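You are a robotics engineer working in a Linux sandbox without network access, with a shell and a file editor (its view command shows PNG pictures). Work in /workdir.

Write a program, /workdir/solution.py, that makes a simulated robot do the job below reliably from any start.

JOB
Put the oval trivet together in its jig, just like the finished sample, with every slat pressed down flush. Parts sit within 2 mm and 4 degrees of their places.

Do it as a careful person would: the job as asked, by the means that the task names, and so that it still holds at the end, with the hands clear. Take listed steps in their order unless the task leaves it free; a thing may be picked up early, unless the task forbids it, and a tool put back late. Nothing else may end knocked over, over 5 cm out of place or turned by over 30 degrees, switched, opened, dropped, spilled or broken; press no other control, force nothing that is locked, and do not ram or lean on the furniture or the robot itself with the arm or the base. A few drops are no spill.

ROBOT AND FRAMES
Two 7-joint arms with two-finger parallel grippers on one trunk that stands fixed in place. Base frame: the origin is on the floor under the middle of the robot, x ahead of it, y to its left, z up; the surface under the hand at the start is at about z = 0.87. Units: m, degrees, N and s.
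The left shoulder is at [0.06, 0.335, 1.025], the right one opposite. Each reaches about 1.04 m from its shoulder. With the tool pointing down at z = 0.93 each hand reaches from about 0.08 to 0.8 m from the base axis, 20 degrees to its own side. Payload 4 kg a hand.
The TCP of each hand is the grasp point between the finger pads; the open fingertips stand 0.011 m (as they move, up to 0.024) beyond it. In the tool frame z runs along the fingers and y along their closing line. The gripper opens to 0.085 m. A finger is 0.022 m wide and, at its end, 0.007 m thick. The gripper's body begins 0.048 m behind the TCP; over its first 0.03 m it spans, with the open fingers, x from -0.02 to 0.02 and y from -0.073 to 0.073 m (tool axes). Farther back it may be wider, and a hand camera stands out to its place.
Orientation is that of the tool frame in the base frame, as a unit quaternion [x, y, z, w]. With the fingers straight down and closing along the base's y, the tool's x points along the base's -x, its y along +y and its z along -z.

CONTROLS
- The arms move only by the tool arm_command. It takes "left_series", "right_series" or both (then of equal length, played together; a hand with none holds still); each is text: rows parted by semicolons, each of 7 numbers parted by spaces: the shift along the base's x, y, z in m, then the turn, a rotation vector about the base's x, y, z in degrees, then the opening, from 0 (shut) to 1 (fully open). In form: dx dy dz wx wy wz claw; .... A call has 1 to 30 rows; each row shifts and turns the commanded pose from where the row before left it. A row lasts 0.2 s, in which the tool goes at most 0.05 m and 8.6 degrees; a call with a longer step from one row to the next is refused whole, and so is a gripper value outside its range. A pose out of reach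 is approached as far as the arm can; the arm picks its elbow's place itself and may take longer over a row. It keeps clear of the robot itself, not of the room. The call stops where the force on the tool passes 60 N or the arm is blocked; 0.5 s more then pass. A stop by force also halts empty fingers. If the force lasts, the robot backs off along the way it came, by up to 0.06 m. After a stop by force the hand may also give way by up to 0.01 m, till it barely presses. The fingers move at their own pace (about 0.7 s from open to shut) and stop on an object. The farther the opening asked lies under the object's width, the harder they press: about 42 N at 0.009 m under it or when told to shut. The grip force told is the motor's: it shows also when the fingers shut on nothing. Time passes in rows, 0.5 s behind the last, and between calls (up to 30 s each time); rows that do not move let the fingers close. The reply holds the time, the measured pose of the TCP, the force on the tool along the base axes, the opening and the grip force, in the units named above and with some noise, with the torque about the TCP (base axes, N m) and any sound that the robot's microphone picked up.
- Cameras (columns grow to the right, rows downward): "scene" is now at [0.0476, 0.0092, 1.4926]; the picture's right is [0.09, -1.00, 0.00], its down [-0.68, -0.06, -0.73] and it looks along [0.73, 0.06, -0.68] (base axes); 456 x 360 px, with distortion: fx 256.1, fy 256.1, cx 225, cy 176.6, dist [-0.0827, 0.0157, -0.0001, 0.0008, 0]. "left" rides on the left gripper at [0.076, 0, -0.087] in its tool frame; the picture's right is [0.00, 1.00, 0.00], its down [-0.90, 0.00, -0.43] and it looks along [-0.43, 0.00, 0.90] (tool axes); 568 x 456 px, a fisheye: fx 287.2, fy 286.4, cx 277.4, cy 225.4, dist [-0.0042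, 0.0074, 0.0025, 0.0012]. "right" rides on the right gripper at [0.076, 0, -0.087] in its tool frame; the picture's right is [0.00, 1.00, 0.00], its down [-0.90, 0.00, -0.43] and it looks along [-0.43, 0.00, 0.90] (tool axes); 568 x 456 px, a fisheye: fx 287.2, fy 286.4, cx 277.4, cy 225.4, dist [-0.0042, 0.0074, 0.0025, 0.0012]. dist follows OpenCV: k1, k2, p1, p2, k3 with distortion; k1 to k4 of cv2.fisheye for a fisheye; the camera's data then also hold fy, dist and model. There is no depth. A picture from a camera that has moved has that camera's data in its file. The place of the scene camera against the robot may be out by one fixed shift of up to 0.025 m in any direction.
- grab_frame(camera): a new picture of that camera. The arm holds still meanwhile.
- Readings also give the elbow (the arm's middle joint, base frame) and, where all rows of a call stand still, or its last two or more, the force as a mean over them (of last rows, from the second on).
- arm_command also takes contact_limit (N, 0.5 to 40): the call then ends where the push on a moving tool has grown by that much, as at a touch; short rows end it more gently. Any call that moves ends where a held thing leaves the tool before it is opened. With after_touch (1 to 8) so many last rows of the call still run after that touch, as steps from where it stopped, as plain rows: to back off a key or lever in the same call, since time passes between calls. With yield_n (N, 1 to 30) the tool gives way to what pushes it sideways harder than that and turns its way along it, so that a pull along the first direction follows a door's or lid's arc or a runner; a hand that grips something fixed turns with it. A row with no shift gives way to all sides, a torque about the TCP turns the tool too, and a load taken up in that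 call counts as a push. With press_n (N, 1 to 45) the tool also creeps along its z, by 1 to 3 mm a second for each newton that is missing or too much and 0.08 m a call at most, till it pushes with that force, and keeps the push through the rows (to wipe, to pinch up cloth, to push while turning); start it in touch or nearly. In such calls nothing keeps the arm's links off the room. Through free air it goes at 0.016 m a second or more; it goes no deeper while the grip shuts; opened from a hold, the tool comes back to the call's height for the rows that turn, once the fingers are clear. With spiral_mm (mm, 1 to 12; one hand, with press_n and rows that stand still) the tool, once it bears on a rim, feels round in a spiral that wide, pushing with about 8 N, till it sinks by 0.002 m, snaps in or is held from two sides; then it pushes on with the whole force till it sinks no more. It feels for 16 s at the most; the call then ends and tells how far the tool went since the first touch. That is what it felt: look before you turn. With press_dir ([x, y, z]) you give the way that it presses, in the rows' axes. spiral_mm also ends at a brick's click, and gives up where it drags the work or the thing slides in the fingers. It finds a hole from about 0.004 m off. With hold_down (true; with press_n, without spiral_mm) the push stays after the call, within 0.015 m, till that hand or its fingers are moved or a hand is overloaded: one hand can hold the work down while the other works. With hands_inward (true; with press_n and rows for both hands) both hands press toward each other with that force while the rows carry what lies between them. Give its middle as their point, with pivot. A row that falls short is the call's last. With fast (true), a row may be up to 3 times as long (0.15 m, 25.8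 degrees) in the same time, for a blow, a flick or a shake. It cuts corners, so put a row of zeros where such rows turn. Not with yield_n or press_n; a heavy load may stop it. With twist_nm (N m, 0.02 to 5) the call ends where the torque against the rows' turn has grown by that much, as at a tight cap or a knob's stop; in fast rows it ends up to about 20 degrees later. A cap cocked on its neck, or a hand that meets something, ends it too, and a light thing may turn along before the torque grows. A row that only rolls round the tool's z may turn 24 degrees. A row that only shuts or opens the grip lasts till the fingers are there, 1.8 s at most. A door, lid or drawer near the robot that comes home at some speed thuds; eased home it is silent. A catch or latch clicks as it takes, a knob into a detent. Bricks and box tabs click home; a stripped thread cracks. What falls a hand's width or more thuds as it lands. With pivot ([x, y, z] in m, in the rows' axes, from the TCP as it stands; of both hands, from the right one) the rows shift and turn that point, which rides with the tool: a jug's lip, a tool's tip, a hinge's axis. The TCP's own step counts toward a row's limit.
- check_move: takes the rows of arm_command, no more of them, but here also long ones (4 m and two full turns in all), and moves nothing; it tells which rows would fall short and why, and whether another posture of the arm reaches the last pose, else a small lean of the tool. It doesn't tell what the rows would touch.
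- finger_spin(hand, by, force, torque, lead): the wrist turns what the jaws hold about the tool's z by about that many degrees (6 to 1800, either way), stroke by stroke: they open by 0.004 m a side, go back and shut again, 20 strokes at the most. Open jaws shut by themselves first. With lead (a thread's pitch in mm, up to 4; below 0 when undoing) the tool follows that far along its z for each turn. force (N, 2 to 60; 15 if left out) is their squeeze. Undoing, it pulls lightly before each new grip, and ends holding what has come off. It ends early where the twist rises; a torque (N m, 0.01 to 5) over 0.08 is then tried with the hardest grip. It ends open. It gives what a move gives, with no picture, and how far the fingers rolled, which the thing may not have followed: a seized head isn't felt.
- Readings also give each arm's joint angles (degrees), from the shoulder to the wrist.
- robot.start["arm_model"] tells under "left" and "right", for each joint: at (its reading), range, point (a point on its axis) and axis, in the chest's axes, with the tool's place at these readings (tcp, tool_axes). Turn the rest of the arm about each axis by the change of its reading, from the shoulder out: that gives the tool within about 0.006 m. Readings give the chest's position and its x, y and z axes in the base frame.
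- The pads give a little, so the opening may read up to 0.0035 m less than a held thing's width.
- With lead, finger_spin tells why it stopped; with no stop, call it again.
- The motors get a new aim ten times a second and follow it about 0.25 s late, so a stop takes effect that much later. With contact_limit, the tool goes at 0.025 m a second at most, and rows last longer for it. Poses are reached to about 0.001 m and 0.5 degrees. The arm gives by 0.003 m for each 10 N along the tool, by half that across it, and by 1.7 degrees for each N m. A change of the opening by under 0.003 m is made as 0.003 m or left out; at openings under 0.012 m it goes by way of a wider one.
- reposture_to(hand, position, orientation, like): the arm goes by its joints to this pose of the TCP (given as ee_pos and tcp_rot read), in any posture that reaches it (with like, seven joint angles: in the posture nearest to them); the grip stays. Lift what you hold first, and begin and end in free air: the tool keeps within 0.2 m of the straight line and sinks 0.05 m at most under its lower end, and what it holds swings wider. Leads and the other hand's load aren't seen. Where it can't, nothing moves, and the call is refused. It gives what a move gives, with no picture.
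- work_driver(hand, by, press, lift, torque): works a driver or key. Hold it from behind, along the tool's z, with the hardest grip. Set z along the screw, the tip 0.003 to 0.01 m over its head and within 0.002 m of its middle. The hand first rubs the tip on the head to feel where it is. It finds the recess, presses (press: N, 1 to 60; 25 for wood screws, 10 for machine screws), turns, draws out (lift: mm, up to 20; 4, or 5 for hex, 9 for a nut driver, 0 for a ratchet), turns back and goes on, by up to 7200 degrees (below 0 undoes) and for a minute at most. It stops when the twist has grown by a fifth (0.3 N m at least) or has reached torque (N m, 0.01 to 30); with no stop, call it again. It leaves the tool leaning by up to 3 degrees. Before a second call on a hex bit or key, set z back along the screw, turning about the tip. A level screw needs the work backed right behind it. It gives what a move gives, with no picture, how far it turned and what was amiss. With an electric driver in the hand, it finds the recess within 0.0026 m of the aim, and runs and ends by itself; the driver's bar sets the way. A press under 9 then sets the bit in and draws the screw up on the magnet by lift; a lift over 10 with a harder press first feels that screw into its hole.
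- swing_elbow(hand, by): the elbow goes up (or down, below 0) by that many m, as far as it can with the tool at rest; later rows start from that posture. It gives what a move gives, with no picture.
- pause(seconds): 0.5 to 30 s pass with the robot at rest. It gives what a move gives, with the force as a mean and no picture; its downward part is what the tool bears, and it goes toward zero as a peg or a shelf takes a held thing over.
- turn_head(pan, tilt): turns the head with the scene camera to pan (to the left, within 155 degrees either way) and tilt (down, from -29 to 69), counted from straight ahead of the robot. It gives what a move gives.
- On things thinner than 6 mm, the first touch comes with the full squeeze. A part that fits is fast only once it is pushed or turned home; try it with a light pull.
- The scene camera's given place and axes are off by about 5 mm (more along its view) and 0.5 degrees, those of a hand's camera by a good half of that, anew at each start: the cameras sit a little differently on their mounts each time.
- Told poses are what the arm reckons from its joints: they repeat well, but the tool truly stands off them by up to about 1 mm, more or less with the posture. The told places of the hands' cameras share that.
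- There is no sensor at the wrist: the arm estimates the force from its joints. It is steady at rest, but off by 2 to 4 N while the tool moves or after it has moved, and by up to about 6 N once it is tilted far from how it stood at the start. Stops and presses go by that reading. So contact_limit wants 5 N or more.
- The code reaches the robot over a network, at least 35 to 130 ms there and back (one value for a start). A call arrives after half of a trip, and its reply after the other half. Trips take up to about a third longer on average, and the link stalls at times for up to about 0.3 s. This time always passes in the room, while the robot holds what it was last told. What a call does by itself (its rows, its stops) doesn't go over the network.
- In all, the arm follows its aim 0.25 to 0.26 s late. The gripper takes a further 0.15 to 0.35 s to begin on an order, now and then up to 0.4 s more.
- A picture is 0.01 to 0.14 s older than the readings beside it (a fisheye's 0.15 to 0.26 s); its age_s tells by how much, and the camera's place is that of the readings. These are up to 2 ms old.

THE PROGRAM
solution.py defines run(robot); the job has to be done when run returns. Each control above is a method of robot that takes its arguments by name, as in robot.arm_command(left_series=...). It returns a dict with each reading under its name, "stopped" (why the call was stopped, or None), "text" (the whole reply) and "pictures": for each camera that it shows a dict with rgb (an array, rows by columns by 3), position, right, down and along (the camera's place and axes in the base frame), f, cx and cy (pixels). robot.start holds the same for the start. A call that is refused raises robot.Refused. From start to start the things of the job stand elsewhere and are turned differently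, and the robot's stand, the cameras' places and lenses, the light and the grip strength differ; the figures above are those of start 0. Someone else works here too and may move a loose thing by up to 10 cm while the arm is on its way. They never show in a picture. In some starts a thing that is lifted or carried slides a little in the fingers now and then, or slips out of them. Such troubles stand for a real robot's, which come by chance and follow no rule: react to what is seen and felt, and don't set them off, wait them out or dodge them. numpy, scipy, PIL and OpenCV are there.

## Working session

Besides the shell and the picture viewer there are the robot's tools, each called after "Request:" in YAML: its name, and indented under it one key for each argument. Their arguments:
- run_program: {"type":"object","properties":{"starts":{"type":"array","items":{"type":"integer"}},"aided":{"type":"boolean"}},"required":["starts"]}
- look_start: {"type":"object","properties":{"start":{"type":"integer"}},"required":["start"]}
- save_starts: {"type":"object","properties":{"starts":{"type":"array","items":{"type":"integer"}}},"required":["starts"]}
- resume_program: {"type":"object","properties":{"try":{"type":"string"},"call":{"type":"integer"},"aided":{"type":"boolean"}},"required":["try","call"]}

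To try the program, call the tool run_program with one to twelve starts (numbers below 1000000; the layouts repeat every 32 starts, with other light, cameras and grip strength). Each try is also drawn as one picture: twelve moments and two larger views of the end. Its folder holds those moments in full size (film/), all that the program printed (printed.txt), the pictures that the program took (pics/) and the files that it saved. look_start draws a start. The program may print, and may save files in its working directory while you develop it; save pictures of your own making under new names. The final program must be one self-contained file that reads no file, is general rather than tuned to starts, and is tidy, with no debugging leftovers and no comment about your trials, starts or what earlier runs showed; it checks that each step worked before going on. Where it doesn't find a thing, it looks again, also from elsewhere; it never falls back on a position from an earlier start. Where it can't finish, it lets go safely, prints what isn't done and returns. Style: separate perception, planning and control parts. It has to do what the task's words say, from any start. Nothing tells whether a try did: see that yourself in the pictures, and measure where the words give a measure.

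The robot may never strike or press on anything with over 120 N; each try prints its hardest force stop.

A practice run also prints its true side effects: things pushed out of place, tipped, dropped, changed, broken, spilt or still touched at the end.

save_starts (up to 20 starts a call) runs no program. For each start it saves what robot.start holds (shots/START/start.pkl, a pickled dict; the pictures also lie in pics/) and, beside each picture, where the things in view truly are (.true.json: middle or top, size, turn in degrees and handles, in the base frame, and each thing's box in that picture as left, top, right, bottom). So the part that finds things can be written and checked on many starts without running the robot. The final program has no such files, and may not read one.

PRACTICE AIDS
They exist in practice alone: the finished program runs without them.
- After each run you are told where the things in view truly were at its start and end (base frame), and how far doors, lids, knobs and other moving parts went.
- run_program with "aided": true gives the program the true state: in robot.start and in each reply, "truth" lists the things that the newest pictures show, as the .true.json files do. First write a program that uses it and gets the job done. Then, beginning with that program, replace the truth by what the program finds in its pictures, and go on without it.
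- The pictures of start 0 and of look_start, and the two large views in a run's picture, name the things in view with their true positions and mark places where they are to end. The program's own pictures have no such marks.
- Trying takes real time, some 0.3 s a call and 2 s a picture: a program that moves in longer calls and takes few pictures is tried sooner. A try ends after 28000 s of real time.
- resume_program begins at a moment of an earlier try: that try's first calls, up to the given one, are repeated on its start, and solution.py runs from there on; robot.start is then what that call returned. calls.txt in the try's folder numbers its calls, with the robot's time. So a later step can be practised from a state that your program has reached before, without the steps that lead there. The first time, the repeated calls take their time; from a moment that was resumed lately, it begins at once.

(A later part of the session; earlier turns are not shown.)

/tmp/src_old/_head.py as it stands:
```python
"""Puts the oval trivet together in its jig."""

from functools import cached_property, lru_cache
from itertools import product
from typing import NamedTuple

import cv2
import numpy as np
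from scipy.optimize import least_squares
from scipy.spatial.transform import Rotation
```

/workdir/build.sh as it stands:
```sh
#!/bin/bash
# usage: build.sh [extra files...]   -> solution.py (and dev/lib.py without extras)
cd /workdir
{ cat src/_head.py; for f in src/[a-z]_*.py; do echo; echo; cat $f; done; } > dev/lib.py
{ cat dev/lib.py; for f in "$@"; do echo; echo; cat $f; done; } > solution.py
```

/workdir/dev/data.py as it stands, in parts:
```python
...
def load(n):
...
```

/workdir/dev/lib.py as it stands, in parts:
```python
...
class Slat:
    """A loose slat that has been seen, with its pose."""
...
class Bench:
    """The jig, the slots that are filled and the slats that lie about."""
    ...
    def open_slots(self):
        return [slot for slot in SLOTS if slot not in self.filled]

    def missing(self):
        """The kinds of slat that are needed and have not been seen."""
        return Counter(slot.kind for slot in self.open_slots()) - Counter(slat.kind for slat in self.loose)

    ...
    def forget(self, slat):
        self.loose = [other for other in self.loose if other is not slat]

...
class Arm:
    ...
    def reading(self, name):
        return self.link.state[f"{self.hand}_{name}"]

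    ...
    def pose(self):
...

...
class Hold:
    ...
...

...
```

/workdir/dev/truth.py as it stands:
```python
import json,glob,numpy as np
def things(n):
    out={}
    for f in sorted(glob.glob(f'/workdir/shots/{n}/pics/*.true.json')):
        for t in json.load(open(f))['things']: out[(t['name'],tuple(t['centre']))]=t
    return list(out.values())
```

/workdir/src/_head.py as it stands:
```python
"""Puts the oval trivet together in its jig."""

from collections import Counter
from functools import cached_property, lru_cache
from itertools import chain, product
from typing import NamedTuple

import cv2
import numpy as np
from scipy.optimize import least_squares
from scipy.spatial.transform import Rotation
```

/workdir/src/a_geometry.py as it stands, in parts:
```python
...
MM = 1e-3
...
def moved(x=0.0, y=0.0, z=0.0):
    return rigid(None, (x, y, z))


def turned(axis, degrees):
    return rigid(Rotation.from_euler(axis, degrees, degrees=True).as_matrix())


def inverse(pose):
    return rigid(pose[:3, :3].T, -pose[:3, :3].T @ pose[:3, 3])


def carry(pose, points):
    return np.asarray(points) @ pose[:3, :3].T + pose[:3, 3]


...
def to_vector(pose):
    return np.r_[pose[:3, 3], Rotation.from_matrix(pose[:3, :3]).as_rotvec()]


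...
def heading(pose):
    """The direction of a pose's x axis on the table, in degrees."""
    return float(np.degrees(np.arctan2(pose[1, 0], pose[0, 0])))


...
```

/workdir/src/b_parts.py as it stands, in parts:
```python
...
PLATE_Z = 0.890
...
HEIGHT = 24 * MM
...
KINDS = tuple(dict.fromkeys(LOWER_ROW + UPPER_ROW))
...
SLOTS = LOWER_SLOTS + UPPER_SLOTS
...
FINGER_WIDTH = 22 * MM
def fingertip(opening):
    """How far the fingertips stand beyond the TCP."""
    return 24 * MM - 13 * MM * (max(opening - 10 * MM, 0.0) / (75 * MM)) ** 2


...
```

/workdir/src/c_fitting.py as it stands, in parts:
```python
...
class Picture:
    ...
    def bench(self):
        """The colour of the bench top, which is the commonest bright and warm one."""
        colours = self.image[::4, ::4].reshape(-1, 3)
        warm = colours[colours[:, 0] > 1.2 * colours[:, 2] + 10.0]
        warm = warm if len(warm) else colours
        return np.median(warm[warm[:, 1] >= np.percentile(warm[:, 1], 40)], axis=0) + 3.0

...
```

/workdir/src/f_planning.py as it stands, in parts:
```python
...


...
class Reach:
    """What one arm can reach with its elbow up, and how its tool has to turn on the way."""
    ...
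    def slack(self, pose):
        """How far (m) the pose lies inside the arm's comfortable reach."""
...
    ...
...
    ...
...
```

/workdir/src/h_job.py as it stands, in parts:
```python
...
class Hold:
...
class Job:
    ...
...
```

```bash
        rest = draw_assembly(tuple(other for other in self.filled if other is not slot))
        place = self.place_of(slot)
        fit = fit_shape(slot.kind.shape, place, pictures, spread(2, 1), [(rest, self.jig)])
        return fit.support > 0.55 and np.linalg.norm(fit.pose[:3, 3] - place[:3, 3]) < 3.5 * MM


def sight_held(kind, expected, picture):
    """The pose of the slat between the fingers, which may have slid in them; None if it is not clear."""
    firm = fit_shape(kind.shape, expected, [picture], spread((1.5, 1, 0.4), (0.3, 0.25, 0.7)))
    if firm.support > 0.7 and firm.detail > 0.6:
        return firm.pose
    starts = [expected @ moved(x * MM, 0.0, z * MM) @ turned("y", pitch)
              for x, z, pitch in product((-8, 0, 8), (0, -5), (-5, 0, 5))]
    slid = max((fit_shape(kind.shape, start, [picture], spread((5, 1, 4), (0.3, 4, 0.7)), searches=(8, 6, 4, 3, 2, 2))
                for start in starts), key=lambda fit: fit.support + 0.5 * fit.detail)
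    best = slid if slid.support + 0.5 * slid.detail > firm.support + 0.5 * firm.detail + 0.12 else firm
    return best.pose if best.support > 0.55 else None
E
python3 - <<'E'
p='/workdir/src/f_planning.py'; s=open(p).read()
a=s.index('    def nearest('); b=s.index('    def path(')
s=s[:a]+'''    def nearest(self, pose, slack=15 * MM):
        """The pose, shifted toward the middle of the arm's range till it is well within reach."""
        way, best = unit(([0.45, 0.0, 0.0] - self.span(pose)) * [1, 1, 0]), pose
        for step in range(60):
            shifted = moved(*(way * step * 4 * MM)) @ pose
            if self.slack(shifted) > slack:
                return shifted
            best = max(best, shifted, key=self.slack)
        return best

'''+s[b:]
s=s.replace('''def nominal_mount(state, hand):
    """The hand camera's pose in the tool frame, as far as the robot knows it."""
    return moved(76 * MM, 0.0, -87 * MM) @ turned("z", 90) @ turned("x", -25.5)


''','')
s=s.replace('''FINGERS_DOWN = turned("x", 180)
''','''FINGERS_DOWN = turned("x", 180)
HALF_TURN = turned("z", 180)
TRAVEL_Z = PLATE_Z + 75 * MM
CARRY_Z = PLATE_Z + 60 * MM
''')
s=s.replace('''def told_tool(state, hand):
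    return rigid(Rotation.from_quat(state[f"{hand}_tcp_rot"]).as_matrix(), state[f"{hand}_ee_pos"])


''','')
s=s.replace('''def tool_pose(position''','''def raised(pose, height):
    return moved(z=height) @ pose


def hover_height(kind):
    """How far over its place a slat is clear of what it will slide into."""
    return 28 * MM if kind.upper else 15 * MM


def tool_pose(position''')
s+='''

@lru_cache(None)
def gripper_points(opening):
    """Points all over the gripper's edges and round the wrist, in the tool frame."""
    points = [np.linspace(start, end, 2 + int(np.linalg.norm(end - start) / (7 * MM)))
              for hull in gripper_hulls(opening)
              for start, end in chain(zip(hull[::2], hull[1::2]), zip(hull, np.roll(hull, 2, axis=0)))]
    ring = np.array([(np.cos(angle), np.sin(angle), 0.0) for angle in np.radians(range(0, 360, 30))])
    points += [radius * ring + [x, 0.0, z] for x, z, radius in
               [(76 * MM, -87 * MM, 28 * MM), (0.0, -0.13, 45 * MM), (0.0, -0.22, 50 * MM), (0.0, -0.31, 65 * MM)]]
    return np.vstack(points)


class Grip(NamedTuple):
    """A way to hold a slat. `tool` is the tool's pose in the frame of the slat as it stands or lies."""
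    cost: float
    name: tuple
    tool: np.ndarray


@lru_cache(None)
def grips_for(kind, lying, to_seat):
    """The grips on a slat's teeth, the best first.

    With the fingers on a tooth of an upper slat, their corner comes down between two lower slats.
    """
    teeth = kind.teeth.mean(axis=1)
    depths = (9, 7) if lying else (11, 8.5) if kind.upper else (15, 11, 8.5)
    grips = []
    for tooth, lean, depth in product(teeth[1:-1] if to_seat else teeth, (15, 25, 35, 45, 52, 58, 63), depths):
        offset = tooth - (45 - lean) * 0.35 * MM
        cost = (abs(lean - (32 if kind.upper else 25)) / 20 + (depths[0] - depth) / 8
                + (abs(offset) / (45 * MM)) ** 2 * (1.0 if to_seat else 0.4))
        tool = grip_pose(offset, cross_section(lying)[1] / 2, depth * MM, lean)
        grips.append(Grip(cost, (kind, round(tooth / MM), lean), tool))
    return sorted(grips, key=lambda grip: grip.cost)


class Pick(NamedTuple):
    """How a hand takes a slat. `stance` is the frame, within the slat's own, to which `grip` refers."""
    cost: float
    hand: str
    slat: Slat
    stance: np.ndarray
    grip: Grip
    opening: float

    tool = property(lambda self: self.slat.pose @ self.stance @ self.grip.tool)


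class Transfer(NamedTuple):
    """A pick, and where the frame of its grip is to end: in a slot, or on the table if `slot` is None."""
    cost: float
    pick: Pick
    goal: np.ndarray
    slot: Slot


class Planner:
    """Chooses the next slat, the hand and the grip, and the poses on the way."""

    def __init__(self, bench, reaches):
        self.bench, self.reaches = bench, reaches
        self.failures = Counter()

    def intrusion(self, tool, opening=30 * MM):
        """How deep the hand gets into the room kept for the sample and for what stands beside the boards."""
        x, y, z = carry(inverse(self.bench.layout) @ tool, gripper_points(opening)).T
        sample = np.minimum.reduce([x - 0.155 - 0.45 * np.maximum(z - 0.02, 0.0), 0.19 - np.abs(y - 0.04), 0.24 - z])
        beside = np.minimum.reduce([y - 0.6, x + 0.05, 0.17 - z])
        return max(sample.max(), beside.max(), 0.0)

    def strain(self, hand, tool, rise):
        """The cost of working at a tool pose and up to `rise` above it; infinite out of reach."""
        slack = min(self.reaches[hand].slack(pose) for pose in (tool, raised(tool, rise)))
        if slack < 1 * MM:
            return np.inf
        return max(12 * MM - slack, 0.0) / (15 * MM) + self.intrusion(tool) / (12 * MM)

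    def clearance(self, points):
        """How far the points keep from the slats and the jig."""
        points = points[points[:, 2] < PLATE_Z + 60 * MM]
        blocks = [(slat.kind.block[None], slat.pose) for slat in self.bench.loose] + [(JIG.boxes, self.bench.jig)]
        blocks += [(slot.kind.block[None], self.bench.place_of(slot)) for slot in self.bench.filled]
        return min(distance_to(boxes, carry(inverse(pose), points)).min(initial=1.0) for boxes, pose in blocks)

    def best_pick(self, hand, slat, grip, limit):
        """The cheapest way under `limit` to get that grip on a slat, from either end and tipped sideways if need be."""
        best, width = None, cross_section(slat.quarters)[0]
        floor = slat.pose[2, 3] - cross_section(slat.quarters)[1] / 2 + (1 * MM if slat.quarters % 2 else RIB_HEIGHT)
        for roll, flip in product((0, 6, -6, 12, -12, 18, -18, 24, -24), (np.eye(4), HALF_TURN)):
            stance = turned("x", -90 * slat.quarters) @ flip @ turned("x", roll)
            tool = slat.pose @ stance @ grip.tool
            base = grip.cost + abs(roll) / 14 + 1.5 * self.failures[hand, grip.name]
            base += self.strain(hand, tool, 22 * MM) if base < limit else 0.0
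            for play, extra in ((14 * MM, 0.0), (20 * MM, 0.1), (7 * MM, 0.4)):
                if base + extra >= limit:
                    break
                points = carry(tool, gripper_points(width + play))
                gap = self.clearance(points)
                cost = base + extra + max(3.4 * MM - gap, 0.0) / (0.7 * MM)
                if points[:, 2].min() > floor and gap > 0.5 * MM and cost < limit:
                    best, limit = Pick(cost, hand, slat, stance, grip, width + play), cost
        return best

    def best_transfer(self, slat, goals, slot=None, limit=12.0):
        """The cheapest way for one hand to bring a slat to one of the (cost, pose) goals."""
        best, rise = None, hover_height(slat.kind) if slot else 15 * MM
        for grip, hand in product(grips_for(slat.kind, slat.quarters % 2, slot is not None), self.reaches):
            if grip.cost >= limit:
                break
            ends = [(cost, goal @ flip) for (cost, goal), flip in product(goals, (np.eye(4), HALF_TURN))]
            ends = [(cost + self.strain(hand, goal @ grip.tool, rise), goal) for cost, goal in ends]
            pick = self.best_pick(hand, slat, grip, limit - min(cost for cost, _ in ends))
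            for cost, goal in ends if pick else ():
                swing = self.reaches[hand].twist(goal @ grip.tool) - self.reaches[hand].twist(pick.tool)
                cost += pick.cost + abs(swing) / 200
                if cost < limit:
                    best, limit = Transfer(cost, pick, goal, slot), cost
        return best

    def free_spots(self, kind, quarters=0):
        """(cost, pose) for the free places on the table in front of the jig, where a slat can be set down."""
        spots = []
        for x, y in [(-0.16, 0.0)] + list(product((-0.21, -0.26), (0.0, 0.12, -0.12))):
            pose = self.bench.layout @ moved(x, y, TABLE_Z - PLATE_Z + cross_section(quarters)[1] / 2) @ turned("z", -90)
            if self.clearance(Slat(kind, pose).core()) > 36 * MM:
                spots.append((abs(x + 0.16) + abs(y), pose))
        return spots

    def lies_on_jig(self, slat):
        x, y, z = carry(inverse(self.bench.jig), slat.core()).T
        return bool(np.any((np.abs(x) < PLATE_SIZE[0] / 2) & (np.abs(y) < PLATE_SIZE[1] / 2) & (z > 0.0)))

    def set_aside(self, slat):
        spots = self.free_spots(slat.kind, slat.quarters)
        return self.best_transfer(slat, spots) if spots else None

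    def next_transfer(self):
        """What to move next: what lies on the jig, else a slat that goes straight in, else one that needs a new start."""
        bench, open_slots = self.bench, self.bench.open_slots()
        slots = [slot for slot in open_slots if slot.kind.upper == open_slots[0].kind.upper]
        for slat in filter(self.lies_on_jig, bench.loose):
            if transfer := self.set_aside(slat):
                return transfer
        direct = []
        for slot in slots:
            ways = [self.best_transfer(slat, [(0.0, bench.place_of(slot))], slot)
                    for slat in bench.loose if slat.kind is slot.kind and slat.quarters == 0]
            direct += sorted(filter(None, ways), key=lambda way: way.cost)[:1]
            if direct and direct[-1].cost < 4.0:
                return direct[-1]
        wanted = [slat for slat in bench.loose if any(slat.kind is slot.kind for slot in slots)]
        detours = [self.set_aside(slat) for slat in wanted if slat.quarters or not self.is_aside(slat)]
        ways = direct + [way._replace(cost=way.cost + 4.0) for way in detours if way]
        if not ways:
            ways = [self.set_aside(other) for other in bench.loose
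                    if other not in wanted and any(apart_on_table(other, slat) < 40 * MM for slat in wanted)]
        return min(filter(None, ways), key=lambda way: way.cost, default=None)

    def is_aside(self, slat):
        x, y, _ = carry(inverse(self.bench.layout), slat.pose[:3, 3])
        return x < -0.15 and abs(y) < 0.13 and abs(wrap(heading(slat.pose) - heading(self.bench.layout) - 90, 180.0)) < 10

    def spot_for(self, hand, kind, quarters, tool_in_stance):
        """Where a hand that holds a slat can set it down."""
        spots = [(cost + self.strain(hand, pose @ flip @ tool_in_stance, 15 * MM), pose @ flip)
                 for (cost, pose), flip in product(self.free_spots(kind, quarters), (np.eye(4), HALF_TURN))]
        cost, pose = min(spots, key=lambda spot: spot[0], default=(np.inf, None))
        return pose if np.isfinite(cost) else None

    def presses(self, hand, slot, now):
        """Tool poses in which shut fingertips touch a seated slat's top, one toward each end."""
        along = PITCH if slot.kind.upper else slot.kind.teeth[-2].mean()
        spots = carry(self.bench.place_of(slot), [(end * along, 0.0, HEIGHT / 2) for end in (1, -1)])
        reach, ways = self.reaches[hand], []
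        for bearing, lean in product(range(-120, 121, 15), (25, 35, 45)):
            poses = [moved(*spot) @ turned("z", bearing) @ grip_pose(0.0, 0.0, 0.0, lean) for spot in spots]
            cost = abs(reach.twist(poses[0]) - reach.twist(now)) / 120 + (lean - 25) / 25
            ways.append((cost + 2 * max(self.strain(hand, pose, 25 * MM) for pose in poses), poses))
        return min(ways, key=lambda way: way[0])[1]

    def way(self, hand, start, end, height):
        """Waypoints between two tool poses, at least at `height`; wide turns are made well short of the sample."""
        reach = self.reaches[hand]
        ends = [raised(pose, max(height - pose[2, 3], 0.0)) for pose in (start, end)]
        if abs(reach.twist(end) + reach.azimuth(end) - reach.twist(start) - reach.azimuth(start)) > 35.0:
            ends[1:1] = [moved(x=min(self.bench.layout[0, 3] - 0.02 - pose[0, 3], 0.0)) @ pose for pose in ends]
        return [reach.nearest(pose, 2 * MM) for pose in ends]


def apart_on_table(slat, other):
    return distance_to(other.kind.block[None], carry(inverse(other.pose), slat.core())).min()


def parking_pose(reach):
    return tool_pose((0.38, reach.side * 0.48, 1.08), -reach.side * 45, 10)


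def overviews(reach):
    """Poses from which a hand's camera sees the middle of the bench."""
    return [reach.nearest(tool_pose((x, reach.side * y, 1.13), 0, 25)) for x, y in ((0.48, 0.19), (0.58, 0.2), (0.4, 0.3))]


def calibration_views(reach, jig, shift):
    """Poses that show the jig from near by, with the hand turned in many ways."""
    views = (((-0.04, 0.0, 0.09), 45, 25), ((-0.08, 0.04, 0.08), 0, 0), ((-0.06, 0.04, 0.11), 0, 25),
             ((-0.06, 0.1, 0.08), -90, 45), ((-0.04, 0.08, 0.09), -90, 25), ((-0.06, 0.06, 0.09), -135, 0))
    return [reach.nearest(tool_pose(jig[:3, 3] + np.array(at) * [1, reach.side, 1] + shift, reach.side * bearing, lean))
            for at, bearing, lean in views]


def survey_views(reach, centre):
    """Poses from which a hand's camera looks down on the surroundings of a place."""
    views = ((-0.16, 0.0, 1.11), (-0.15, -0.085, 1.04), (-0.02, -0.085, 1.04), (-0.02, 0.085, 1.04), (-0.15, 0.085, 1.04))
    return [reach.nearest(tool_pose((centre[0] + x, centre[1] + reach.side * y, z), 0, 25)) for x, y, z in views]
'''
open(p,'w').write(s)
p='/workdir/src/_head.py'; s=open(p).read()
s=s.replace("import product","import chain, product")
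open(p,'w').write(s)
E
cat > src/g_arm.py <<'E'
# ======================================================================
# Control: the robot and its arms
# ======================================================================

CAMERA_MOUNT = moved(76 * MM, 0.0, -87 * MM) @ turned("z", 90) @ turned("x", -25.5)
SAG_PER_NEWTON = 0.7 * MM


class Mishap(Exception):
    """A step did not work out."""


class Link:
    """The robot and its newest readings."""

    def __init__(self, robot):
        self.robot, self.state = robot, dict(robot.start)

    def call(self, control, **arguments):
        try:
            reply = getattr(self.robot, control)(**arguments)
        except self.robot.Refused as refusal:
            raise Mishap(f"the robot refused a call: {refusal}") from refusal
        self.state.update(reply)
        return reply


class Arm:
    """Moves one hand and takes its pictures. All poses are in the bench's frame."""

    def __init__(self, link, hand):
        self.link, self.hand = link, hand
        self.reach = Reach(link.state, hand)
        self.base, self.mount, self.calibrated = np.eye(4), CAMERA_MOUNT, False
        self.wanted_opening = FULL_OPENING

    def reading(self, name):
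        return self.link.state[f"{self.hand}_{name}"]

    opening = property(lambda self: float(self.reading("opening")))
    load = property(lambda self: float(self.reading("ft_force")[2]))

    @property
    def pose(self):
        return self.base @ rigid(Rotation.from_quat(self.reading("tcp_rot")).as_matrix(), self.reading("ee_pos"))

    def play(self, poses, rest, **options):
        """Sends one row for each pose and `rest` still ones; gives why the robot stopped early, if it did."""
        rows, last = [], self.pose
        for pose in poses:
            turn = Rotation.from_matrix(pose[:3, :3] @ last[:3, :3].T).as_rotvec(degrees=True)
            rows.append(np.r_[(pose[:3, 3] - last[:3, 3]) @ self.base[:3, :3], turn @ self.base[:3, :3]])
            last = pose
        rows += [np.zeros(6)] * rest
        claw = min(self.wanted_opening / FULL_OPENING, 1.0)
        for first in range(0, len(rows), 30):
            series = "; ".join(" ".join(f"{value:.5f}" for value in (*row, claw)) for row in rows[first:first + 30])
            if stopped := self.link.call("arm_command", **{f"{self.hand}_series": series}, **options).get("stopped"):
                return stopped
        return None

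    def follow(self, waypoints, step=40 * MM, **options):
        poses, last, wrist_joint = [], self.pose, self.reading("joint angles")[6]
        for waypoint in waypoints:
            if apart(last, waypoint) > 1 * MM or waypoint is waypoints[-1]:
                poses += self.reach.path(last, waypoint, step, wrist_joint)
                last, wrist_joint = waypoint, 0.0
        return self.play(poses, 2, **options)

    def go(self, *waypoints, step=40 * MM, within=2.5 * MM, **options):
        """Goes through the waypoints, works off what friction leaves, and checks that the tool got there."""
        target = waypoints[-1]
        for _ in range(4):
            if stopped := self.follow(waypoints, step, **options):
                raise Mishap(f"the {self.hand} arm was stopped: {stopped}")
            if apart(self.pose, target) < within:
                return
            waypoints = [target]
        if apart(self.pose, target) > within + 3 * MM:
            raise Mishap(f"the {self.hand} arm fell short of its pose")

    def rise(self, height):
        """Goes straight up, and then toward the robot where the arm's reach asks for it."""
        top = raised(self.pose, height)
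        self.go(raised(self.pose, min(height, 20 * MM)), self.reach.nearest(top, 1 * MM), step=16 * MM, within=6 * MM)

    def set_opening(self, opening):
        self.wanted_opening = opening
        self.play([], 3)

    def press(self, force, **options):
        self.play([], 7, press_n=force, press_dir=[0, 0, -1], **options)

    def ease_off(self):
        """Takes the push off again after a press."""
        if self.load > 4.0:
            self.follow([raised(self.pose, (self.load - 2.0) * SAG_PER_NEWTON)], 12 * MM)

    def look(self):
        picture = Picture(self.link.call("grab_frame", camera=self.hand)["pictures"][self.hand])
        picture.tool = rigid(picture.pose[:3, :3] @ CAMERA_MOUNT[:3, :3].T, self.reading("ee_pos"))
        picture.pose = self.base @ picture.tool @ self.mount
        picture.mask_gripper(self.mount, self.opening, 4 if self.calibrated else 12)
        return picture
E
cat > src/h_job.py <<'E'
# ======================================================================
# Control: the job
# ======================================================================

FLUSH = 1.7 * MM
PRESS_FORCE = 40.0
MOST_STEPS = 45


class Hold:
    """A slat in a hand. `stance` is the frame, within the slat's own, that the fingers keep square."""

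    def __init__(self, arm, slat, stance):
        self.arm, self.kind, self.quarters = arm, slat.kind, slat.quarters
        self.in_hand = inverse(arm.pose) @ slat.pose @ stance
        self.to_slat = turned("x", 90 * round(-np.arctan2(*(stance @ turned("z", heading(stance)))[2, 1:3]) / (np.pi / 2))
                              * np.sign(stance[0, 0]))

    pose = property(lambda self: self.arm.pose @ self.in_hand)
    slat = property(lambda self: Slat(self.kind, self.pose @ self.to_slat))

    def tool_for(self, pose):
        return pose @ inverse(self.in_hand)

    def is_firm(self):
        return abs(self.arm.opening + 1 * MM - cross_section(self.quarters)[0]) < 3.5 * MM

    def check(self):
        if not self.is_firm():
            raise Mishap(f"the {self.kind.name} slat is not between the fingers")


class Job:
    def __init__(self, robot):
        link = Link(robot)
        self.arms = {hand: Arm(link, hand) for hand in ("right", "left")}
        self.bench = self.planner = self.hold = None
        self.doubts = Counter()
        self.trouble_spot = None

    # ---- Getting about

    def park(self, arm):
        pose = parking_pose(arm.reach)
        if apart(arm.pose, pose) > 20 * MM:
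            arm.go(arm.reach.nearest(raised(arm.pose, max(TRAVEL_Z - arm.pose[2, 3], 0.0)), 1 * MM), pose, within=10 * MM)

    def call_up(self, hand):
        """The arm of that hand, with the other one out of its way."""
        for other in self.arms.values():
            if other.hand != hand:
                self.park(other)
        return self.arms[hand]

    def travel(self, arm, target, opening, height=TRAVEL_Z, within=2.5 * MM):
        arm.wanted_opening = opening
        arm.go(*self.planner.way(arm.hand, arm.pose, target, height), target, within=within)

    def look_from(self, arm, poses):
        pictures = []
        for pose in poses:
            arm.wanted_opening = FULL_OPENING
            arm.go(pose, within=30 * MM)
            pictures.append(arm.look())
        return pictures

    # ---- Looking

    def set_up(self):
        """Finds the jig, and measures on it how each hand's camera sits."""
        for attempt in range(3):
            pictures = [self.look_from(arm, overviews(arm.reach)[attempt:attempt + 1])[0] for arm in self.arms.values()]
            jig = find_jig(pictures, JIG)
            if jig is None:
                continue
            found = {}
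            for hand in self.arms:
                arm = self.call_up(hand)
                views = calibration_views(arm.reach, jig, attempt * np.array([-0.015, 0.0, 0.015]))
                found[hand] = calibrate(self.look_from(arm, views), jig, CAMERA_MOUNT)
            if all(found.values()):
                self.bench = Bench(level_jig(found["right"][1]))
                self.planner = Planner(self.bench, {hand: arm.reach for hand, arm in self.arms.items()})
                for hand, (mount, jig) in found.items():
                    arm = self.arms[hand]
                    arm.mount, arm.base, arm.calibrated = mount, self.bench.jig @ inverse(jig), True
                return
            self.park(self.arms["left"])
        raise Mishap("the jig was not found")

    def survey(self, centre, thorough):
        arm = self.call_up("left" if centre[1] > 0.0 else "right")
        views = survey_views(arm.reach, centre)
        self.travel(arm, views[0], FULL_OPENING, within=30 * MM)
        self.bench.take_in(self.look_from(arm, views), centre, thorough)

    def survey_boards(self, thorough=False):
        for side in (1, -1):
            self.survey(carry(self.bench.layout, [0.0, side * 0.33, 0.0])[:2], thorough)

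    def search(self):
        """Looks for the missing slats: first where the trouble was, then all over the bench."""
        places = [(0.0, 0.33), (0.0, -0.33), (0.0, 0.0), (-0.22, 0.15), (-0.22, -0.15), (0.08, 0.45), (0.08, -0.45)]
        places = [carry(self.bench.layout, [x, y, 0.0])[:2] for x, y in places]
        if self.trouble_spot is not None:
            places = [self.trouble_spot] + sorted(places, key=lambda place: np.linalg.norm(place - self.trouble_spot))
        for place in places:
            if self.bench.missing():
                self.survey(place, thorough=True)

    def find_jig_again(self):
        hand = next(hand for hand, arm in self.arms.items() if not self.hold or self.hold.arm is not arm)
        arm = self.call_up(hand)
        views = [arm.reach.nearest(tool_pose((*(self.bench.jig[:2, 3] + [x, 0.0]), 1.11), 0, 25)) for x in (-0.2, -0.1)]
        jig = find_jig(self.look_from(arm, views), self.bench.assembly)
        self.bench.jig = self.bench.jig if jig is None else jig

    # ---- Handling a slat

    def pick(self, pick):
        arm, slat = self.call_up(pick.hand), pick.slat
        self.trouble_spot = slat.pose[:2, 3]
        self.travel(arm, arm.reach.nearest(raised(pick.tool, 42 * MM), 2 * MM), pick.opening, within=4 * MM)
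        if not self.bench.confirm(slat, arm.look(), lenient=self.doubts[slat.kind] > 0):
            self.doubts[slat.kind] += 1
            self.bench.forget(slat)
            raise Mishap(f"the {slat.kind.name} slat is not where it was")
        self.doubts[slat.kind] = 0
        self.planner.failures[pick.hand, pick.grip.name] += 1
        arm.go(slat.pose @ pick.stance @ moved(z=22 * MM) @ pick.grip.tool, step=16 * MM, within=1.5 * MM)
        self.bench.forget(slat)
        arm.go(pick.tool, step=5 * MM, within=1 * MM, contact_limit=12)
        self.hold = Hold(arm, slat, pick.stance)
        arm.set_opening(0.0)
        self.hold.check()
        self.planner.failures[pick.hand, pick.grip.name] -= 1
        arm.rise(max(CARRY_Z - slat.pose[2, 3], 30 * MM))
        self.hold.check()

    def carry_over(self, goal):
        hold = self.hold
        target = hold.arm.reach.nearest(hold.tool_for(raised(goal, CARRY_Z - goal[2, 3])), 2 * MM)
        self.travel(hold.arm, target, 0.0, target[2, 3])
        hold.check()

    def line_up(self, slot, flip, height, within):
        """Sights the held slat and the jig in one picture, and brings the slat over its slot."""
        hold, picture = self.hold, self.hold.arm.look()
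        seen = sight_held(hold.kind, hold.pose, picture)
        if seen is None:
            raise Mishap(f"the {hold.kind.name} slat does not sit in the fingers as it should")
        hold.in_hand = inverse(hold.arm.pose) @ seen
        jig = self.bench.sight_jig(picture, [(hold.kind.shape, seen)])
        if jig is None:
            self.doubts["jig"] += 1
            raise Mishap("the jig is not where it was")
        goal = jig @ slot.pose @ flip
        hold.arm.go(hold.tool_for(raised(goal, height)), step=5 * MM, within=within, contact_limit=12)
        hold.check()
        return goal

    def insert(self, slot, flip):
        """Feels the held slat into its slot, till it is guided on both sides."""
        hold, arm, hover = self.hold, self.hold.arm, hover_height(slot.kind)
        guided = 8 * MM if slot.kind.upper else 3.8 * MM
        self.line_up(slot, flip, hover + 3 * MM, 1.5 * MM)
        for radius in (2, 3):
            goal = self.line_up(slot, flip, hover, 0.5 * MM)
            for _ in range(3):
                arm.press(20, spiral_mm=radius)
                hold.check()
                if hold.pose[2, 3] - goal[2, 3] > guided / 2:
                    arm.press(30)
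                height = hold.pose[2, 3] - goal[2, 3]
                arm.ease_off()
                if height < guided:
                    return
            if height < guided + 2.5 * MM:
                return
            arm.go(hold.tool_for(raised(goal, hover)), step=4 * MM)
        raise Mishap(f"the {slot.kind.name} slat does not go into its slot")

    def let_go(self):
        arm, slat = self.hold.arm, self.hold.slat
        arm.set_opening(cross_section(self.hold.quarters)[0] + 9 * MM)
        self.hold = None
        arm.rise(32 * MM)
        return slat

    def set_down(self, goal):
        self.carry_over(goal)
        hold = self.hold
        hold.arm.go(hold.tool_for(raised(goal, 14 * MM)), step=5 * MM, contact_limit=8)
        hold.arm.follow([hold.tool_for(raised(goal, -10 * MM))], 3 * MM, contact_limit=6)
        hold.check()
        hold.arm.ease_off()
        slat = self.let_go()
        self.bench.loose.append(Slat(slat.kind, slat.laid_flat()))

    def press_home(self, arm, slot):
        """Presses a slat down with shut fingertips; gives whether both its ends then feel flush."""
        poses = self.planner.presses(arm.hand, slot, arm.pose)
        heights = [np.inf] * len(poses)
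        for attempt, (end, pose) in product(range(3), enumerate(poses)):
            if heights[end] > FLUSH:
                self.travel(arm, raised(pose, 14 * MM), 0.0, pose[2, 3] + 24 * MM)
                arm.press(15)
                if attempt and heights[end] > 4 * MM:
                    arm.press(25, spiral_mm=1 + attempt)
                arm.press(45 if attempt else PRESS_FORCE)
                heights[end] = arm.pose[2, 3] - pose[2, 3]
                arm.ease_off()
                arm.rise(22 * MM)
        return max(heights) < FLUSH + 1 * MM

    def carry_out(self, transfer):
        self.pick(transfer.pick)
        if transfer.slot is None:
            return self.set_down(transfer.goal)
        arm, slot = self.hold.arm, transfer.slot
        self.carry_over(transfer.goal)
        self.insert(slot, inverse(self.bench.place_of(slot)) @ transfer.goal)
        self.trouble_spot = self.let_go().pose[:2, 3]
        if not self.press_home(arm, slot):
            raise Mishap(f"the {slot.kind.name} slat does not go down flush")
        self.bench.filled.append(slot)
        print(f"The {slot.kind.name} slat is in ({len(self.bench.filled)} of {len(SLOTS)}).")

    def recover(self):
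        """Gets the hands empty and clear after a mishap."""
        hold = self.hold
        for arm in self.arms.values():
            arm.ease_off()
        if hold and hold.is_firm():
            hold.arm.rise(max(CARRY_Z - hold.pose[2, 3], 0.0))
            spot = self.planner.spot_for(hold.arm.hand, hold.kind, hold.quarters, inverse(hold.in_hand))
            self.set_down(spot)
        elif hold:
            self.trouble_spot = hold.pose[:2, 3]
            self.let_go()
        if self.doubts.pop("jig", 0):
            self.find_jig_again()

    # ---- The whole job

    def step(self):
        if self.bench.missing():
            self.search()
        transfer = self.planner.next_transfer()
        if transfer is None:
            return False
        self.carry_out(transfer)
        return True

    def work(self):
        self.set_up()
        self.survey_boards()
        upset = False
        for _ in range(MOST_STEPS):
            try:
                if upset:
                    self.recover()
                upset = False
                if not self.bench.open_slots() or not self.step():
                    return
            except Mishap as mishap:
                print(f"Trouble: {mishap}.")
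                upset = True

    def stand_clear(self):
        for arm in self.arms.values():
            self.park(arm)


def run(robot):
    job = Job(robot)
    try:
        job.work()
        job.stand_clear()
    except Mishap as mishap:
        print(f"Stopped: {mishap}.")
    left = job.bench.open_slots() if job.bench else SLOTS
    print("Not in the jig: " + ", ".join(slot.kind.name for slot in left) if left else "The trivet is together.")
E
sed -i 's/        self.told = rigid(axes.as_matrix(), data\["position"\])/        self.pose = rigid(axes.as_matrix(), data["position"])/; /        self.pose = self.told/d' src/c_fitting.py
./build.sh; python3 -c "import sys; sys.path.insert(0,'dev'); import lib"; ls src
```

```text
_head.py
a_geometry.py
b_parts.py
c_fitting.py
d_finding.py
e_bench.py
f_planning.py
g_arm.py
h_job.py
```

```bash
cd /workdir; python3 - <<'E'
p='src/f_planning.py'; s=open(p).read()
s=s.replace('''    """How a hand takes a slat. `stance` is the frame, within the slat's own, to which `grip` refers."""''','''    """How a hand takes a slat.

    `stance` is the upright frame, within the slat's own, to which `grip` refers. The hand comes
    in tipped sideways by `roll`, and the closing fingers tip the slat with it.
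    """''')
s=s.replace('''    stance: np.ndarray
    grip: Grip
    opening: float

    tool = property(lambda self: self.slat.pose @ self.stance @ self.grip.tool)
''','''    stance: np.ndarray
    roll: float
    grip: Grip
    opening: float

    frame = property(lambda self: self.slat.pose @ self.stance @ turned("x", self.roll))
    tool = property(lambda self: self.frame @ self.grip.tool)
''')
s=s.replace('''            stance = turned("x", -90 * slat.quarters) @ flip @ turned("x", roll)
            tool = slat.pose @ stance @ grip.tool
''','''            stance = turned("x", -90 * slat.quarters) @ flip
            tool = slat.pose @ stance @ turned("x", roll) @ grip.tool
''')
s=s.replace("Pick(cost, hand, slat, stance, grip, width + play)","Pick(cost, hand, slat, stance, roll, grip, width + play)")
open(p,'w').write(s)
p='src/h_job.py'; s=open(p).read()
a=s.index('    """A slat in a hand.'); b=s.index('    pose = property(lambda self: self.arm.pose @ self.in_hand)')
s=s[:a]+'''    """A slat in a hand. `pose` is that of the frame, within the slat's own, to which the grip refers."""

    def __init__(self, arm, kind, quarters, pose, stance):
        self.arm, self.kind, self.quarters, self.stance = arm, kind, quarters, stance
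        self.in_hand = inverse(arm.pose) @ pose

'''+s[b:]
s=s.replace("self.pose @ self.to_slat","self.pose @ inverse(self.stance)")
s=s.replace("slat.pose @ pick.stance @ moved(z=22 * MM) @ pick.grip.tool","pick.frame @ moved(z=22 * MM) @ pick.grip.tool")
s=s.replace("Hold(arm, slat, pick.stance)","Hold(arm, slat.kind, slat.quarters, pick.frame, pick.stance)")
open(p,'w').write(s)
E
./build.sh
cat > dev/p1.py <<'E'
from viz import *
from truth import things
import time
KN={k.name:k for k in KINDS}
def scene(n):
    st=pickle.load(open(f'/workdir/shots/{n}/start.pkl','rb')); T=things(n)
    j=[t for t in T if t['name']=='trivet jig']
    if j: c=j[0]['centre']
    else:
        u=[t['centre'] for t in T if 'padauk' in t['name']][0]; c=(round((u[0]-0.01)/0.05)*0.05+0.01,round((u[1]+0.305)/0.05)*0.05)
    b=Bench(moved(c[0],c[1],PLATE_Z))
    b.loose=[Slat(KN[t['name'][:-12]],moved(*t['centre'])@turned('z',t['yaw'])) for t in T if 'slat' in t['name']]
    return b,Planner(b,{h:Reach(st,h) for h in ('right','left')})
def desc(t,pl):
    p=t.pick; r=pl.reaches[p.hand]
    return '%s%s/%s t%d l%d r%d o%d c%.1f'%(''.join(w[0] for w in p.slat.kind.name.split()),'' if t.slot else '*',p.hand[0],p.grip.name[1],p.grip.name[2],p.roll,p.opening*1000,t.cost)
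if __name__=='__main__':
  for n in map(int,sys.argv[1:]):
    b,pl=scene(n); t0=time.time(); out=[]
    print(n,b.jig[:2,3],len(b.loose),end=' ')
    while b.open_slots() and len(out)<20:
        t=pl.next_transfer()
        if t is None: out.append('NONE'); break
        b.forget(t.pick.slat)
        if t.slot:
            b.filled.append(t.slot); P=pl.presses(t.pick.hand,t.slot,t.goal@t.pick.grip.tool); sl=min(pl.reaches[t.pick.hand].slack(raised(q,0.025)) for q in P)
            if sl<0.004: out.append('PRESS%.0f'%(sl*1000))
        else: b.loose.append(Slat(t.pick.slat.kind,t.goal))
        if t.cost>1.3: out.append(desc(t,pl))
    print('%.1fs'%(time.time()-t0),' | '.join(out))
E
cd dev; python3 p1.py $(seq 0 15)
```

```text
0 [0.66 0.05] 12 0.4s 
1 [0.61 0.05] 12 0.4s 
2 [0.66 0.1 ] 12 0.4s c/r t17 l35 r-6 o26 c1.3
3 [ 0.56 -0.1 ] 12 0.4s 
4 [ 0.66 -0.05] 12 2.0s lm/l t-17 l25 r6 o26 c1.5 | sm/l t-17 l25 r12 o26 c2.9
5 [ 0.61 -0.05] 12 0.4s 
6 [0.61 0.1 ] 12 0.4s 
7 [ 0.61 -0.05] 12 0.7s 
8 [0.56 0.  ] 12 0.4s 
9 [0.66 0.  ] 12 0.5s sw/r t17 l35 r18 o26 c1.8
10 [0.66 0.05] 12 0.7s lm/l t17 l15 r-12 o26 c2.1
11 [ 0.61 -0.05] 12 0.5s 
12 [ 0.71 -0.05] 12 2.1s lm/l t-17 l45 r0 o26 c1.3 | lm/l t17 l25 r12 o26 c1.5 | sm*/l t17 l25 r0 o26 c4.3 | sm/l t-51 l63 r0 o26 c3.4
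13 [0.61 0.  ] 12 0.4s 
14 [0.66 0.05] 12 0.5s 
15 [0.66 0.  ] 12 0.6s lm/l t17 l25 r12 o26 c1.5
```

```bash
cd /workdir; cat > dev/trace.py <<'E'
# ---- development tracer (not part of the final program)
import pickle, builtins
np.set_printoptions(precision=1,suppress=True,linewidth=170,floatmode='fixed')
def pv(T): v=to_vector(T); return np.r_[v[:3]*1000,np.degrees(v[3:])]
class D: job=None; lines=[]; pics=[]; calls=0; goal=None; fits=[]
def tr(*a):
    D.lines.append('%d %.0fs '%(D.calls,D.link.state.get('clock',0))+' '.join(str(x) for x in a))
    open('trace.txt','a').write(D.lines[-1]+'\n')
def print(*a):
    tr('>>',*a)
    if 'slat is in' not in str(a[0]): builtins.print('%d'%D.calls,*[str(x)[:150] for x in a])
def wrap_(cls,name):
    def deco(f):
        g=getattr(cls,name); setattr(cls,name,lambda self,*a,**k: f(g,self,*a,**k))
    return deco
@wrap_(Link,'call')
def _(g,self,control,**k):
    D.link=self; D.calls+=1; self.state['truth']=None; r=g(self,control,**k)
    snd=[l[:120] for l in r.get('text','').split('\n') if any(w in l for w in ('sound','heard','thud','click'))]
    if snd: tr('   SOUND',snd)
    if r.get('stopped') and 'sank' not in r['stopped']: tr('   STOP',r['stopped'][:200])
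    return r
@wrap_(Job,'__init__')
def _(g,self,robot): g(self,robot); D.job=self; D.link=self.arms['left'].link
@wrap_(Arm,'look')
def _(g,self):
    p=g(self); h=D.job.hold; b=D.job.bench
    D.pics.append(dict(call=D.calls,hand=self.hand,pose=p.pose,mount=self.mount,op=self.opening,truth=self.link.state.get('truth'),
        held=(h.kind.name,h.pose) if h else None,jig=b.jig if b else None,filled=[SLOTS.index(s) for s in b.filled] if b else [],loose=[(s.kind.name,s.pose) for s in b.loose] if b else []))
    pickle.dump(D.pics,open('log.pkl','wb')); return p
_fit=fit_shape
def fit_shape(*a,**k):
    f=_fit(*a,**k); D.fits.append(f); D.fits=D.fits[-30:]; return f
def fs(f): return '(%.2f %.2f %d)'%(f.support,f.detail,f.samples)
def truth_of(kind,pose):
    T=[t for t in D.link.state.get('truth') or [] if t['name'].startswith(kind.name)]
    if not T: return ''
    t=min(T,key=lambda t:np.linalg.norm(t['centre']-pose[:3,3])); return 'true-est %s'%((t['centre']-pose[:3,3])@pose[:3,:3]*1000)
@wrap_(Job,'set_up')
def _(g,self):
    g(self); tr('jig',pv(self.bench.jig),*[pv(a.mount@inverse(CAMERA_MOUNT)) for a in self.arms.values()])
@wrap_(Bench,'take_in')
def _(g,self,pictures,centre,thorough):
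    old=list(self.loose); g(self,pictures,centre,thorough)
    tr('survey',centre*1000,thorough,'gone',[s.kind.name for s in old if s not in self.loose],'new',['%s %s h%.0f q%d'%(s.kind.name,(s.pose[:3,3]*1000).round(),heading(s.pose),s.quarters) for s in self.loose if s not in old],'missing',[k.name for k in self.missing()])
@wrap_(Job,'carry_out')
def _(g,self,t):
    p=t.pick; D.goal=t.goal
    tr('==',p.slat.kind.name,p.hand,'tooth %d lean %d'%p.grip.name[1:],'roll',p.roll,'op %.0f'%(p.opening*1000),'cost %.1f'%t.cost,'from',p.slat.pose[:3,3]*1000,'to',SLOTS.index(t.slot) if t.slot else t.goal[:3,3]*1000); return g(self,t)
@wrap_(Bench,'confirm')
def _(g,self,slat,picture,lenient):
    o=slat.pose; r=g(self,slat,picture,lenient); tr('  confirm',r,fs(D.fits[-1]),pv(inverse(o)@D.fits[-1].pose),truth_of(slat.kind,slat.pose)); return r
_held=sight_held
def sight_held(kind,expected,picture):
    D.fits=[]; r=_held(kind,expected,picture)
    tr('  held',fs(D.fits[0]),'WIDE' if len(D.fits)>1 else '',None if r is None else pv(inverse(expected)@r),truth_of(kind,expected if r is None else r)); return r
@wrap_(Bench,'sight_jig')
def _(g,self,picture,held):
    o=self.jig; r=g(self,picture,held); tr('  jig ',fs(D.fits[-1]),pv(inverse(o)@D.fits[-1].pose)); return r
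@wrap_(Arm,'press')
def _(g,self,force,**k):
    z=self.pose[2,3]; g(self,force,**k); h=D.job.hold; t=[l.split(':')[-1] for l in self.link.state['text'].split('\n') if 'since the first' in l]
    low=carry(self.pose,[-FINGER_WIDTH/2,0,fingertip(0.0)])[2]-PLATE_Z-HEIGHT
    tr('   press',force,k.get('spiral_mm',''),pv(inverse(D.goal)@h.pose) if h else '%.1f'%(low*1000),'F',np.array(self.reading('ft_force')),*t)
@wrap_(Hold,'check')
def _(g,self):
    if not self.is_firm(): tr('  opening',self.arm.opening)
    g(self)
E
./build.sh dev/trace.py; python3 -c "import solution"
```

```text
(no output)
```

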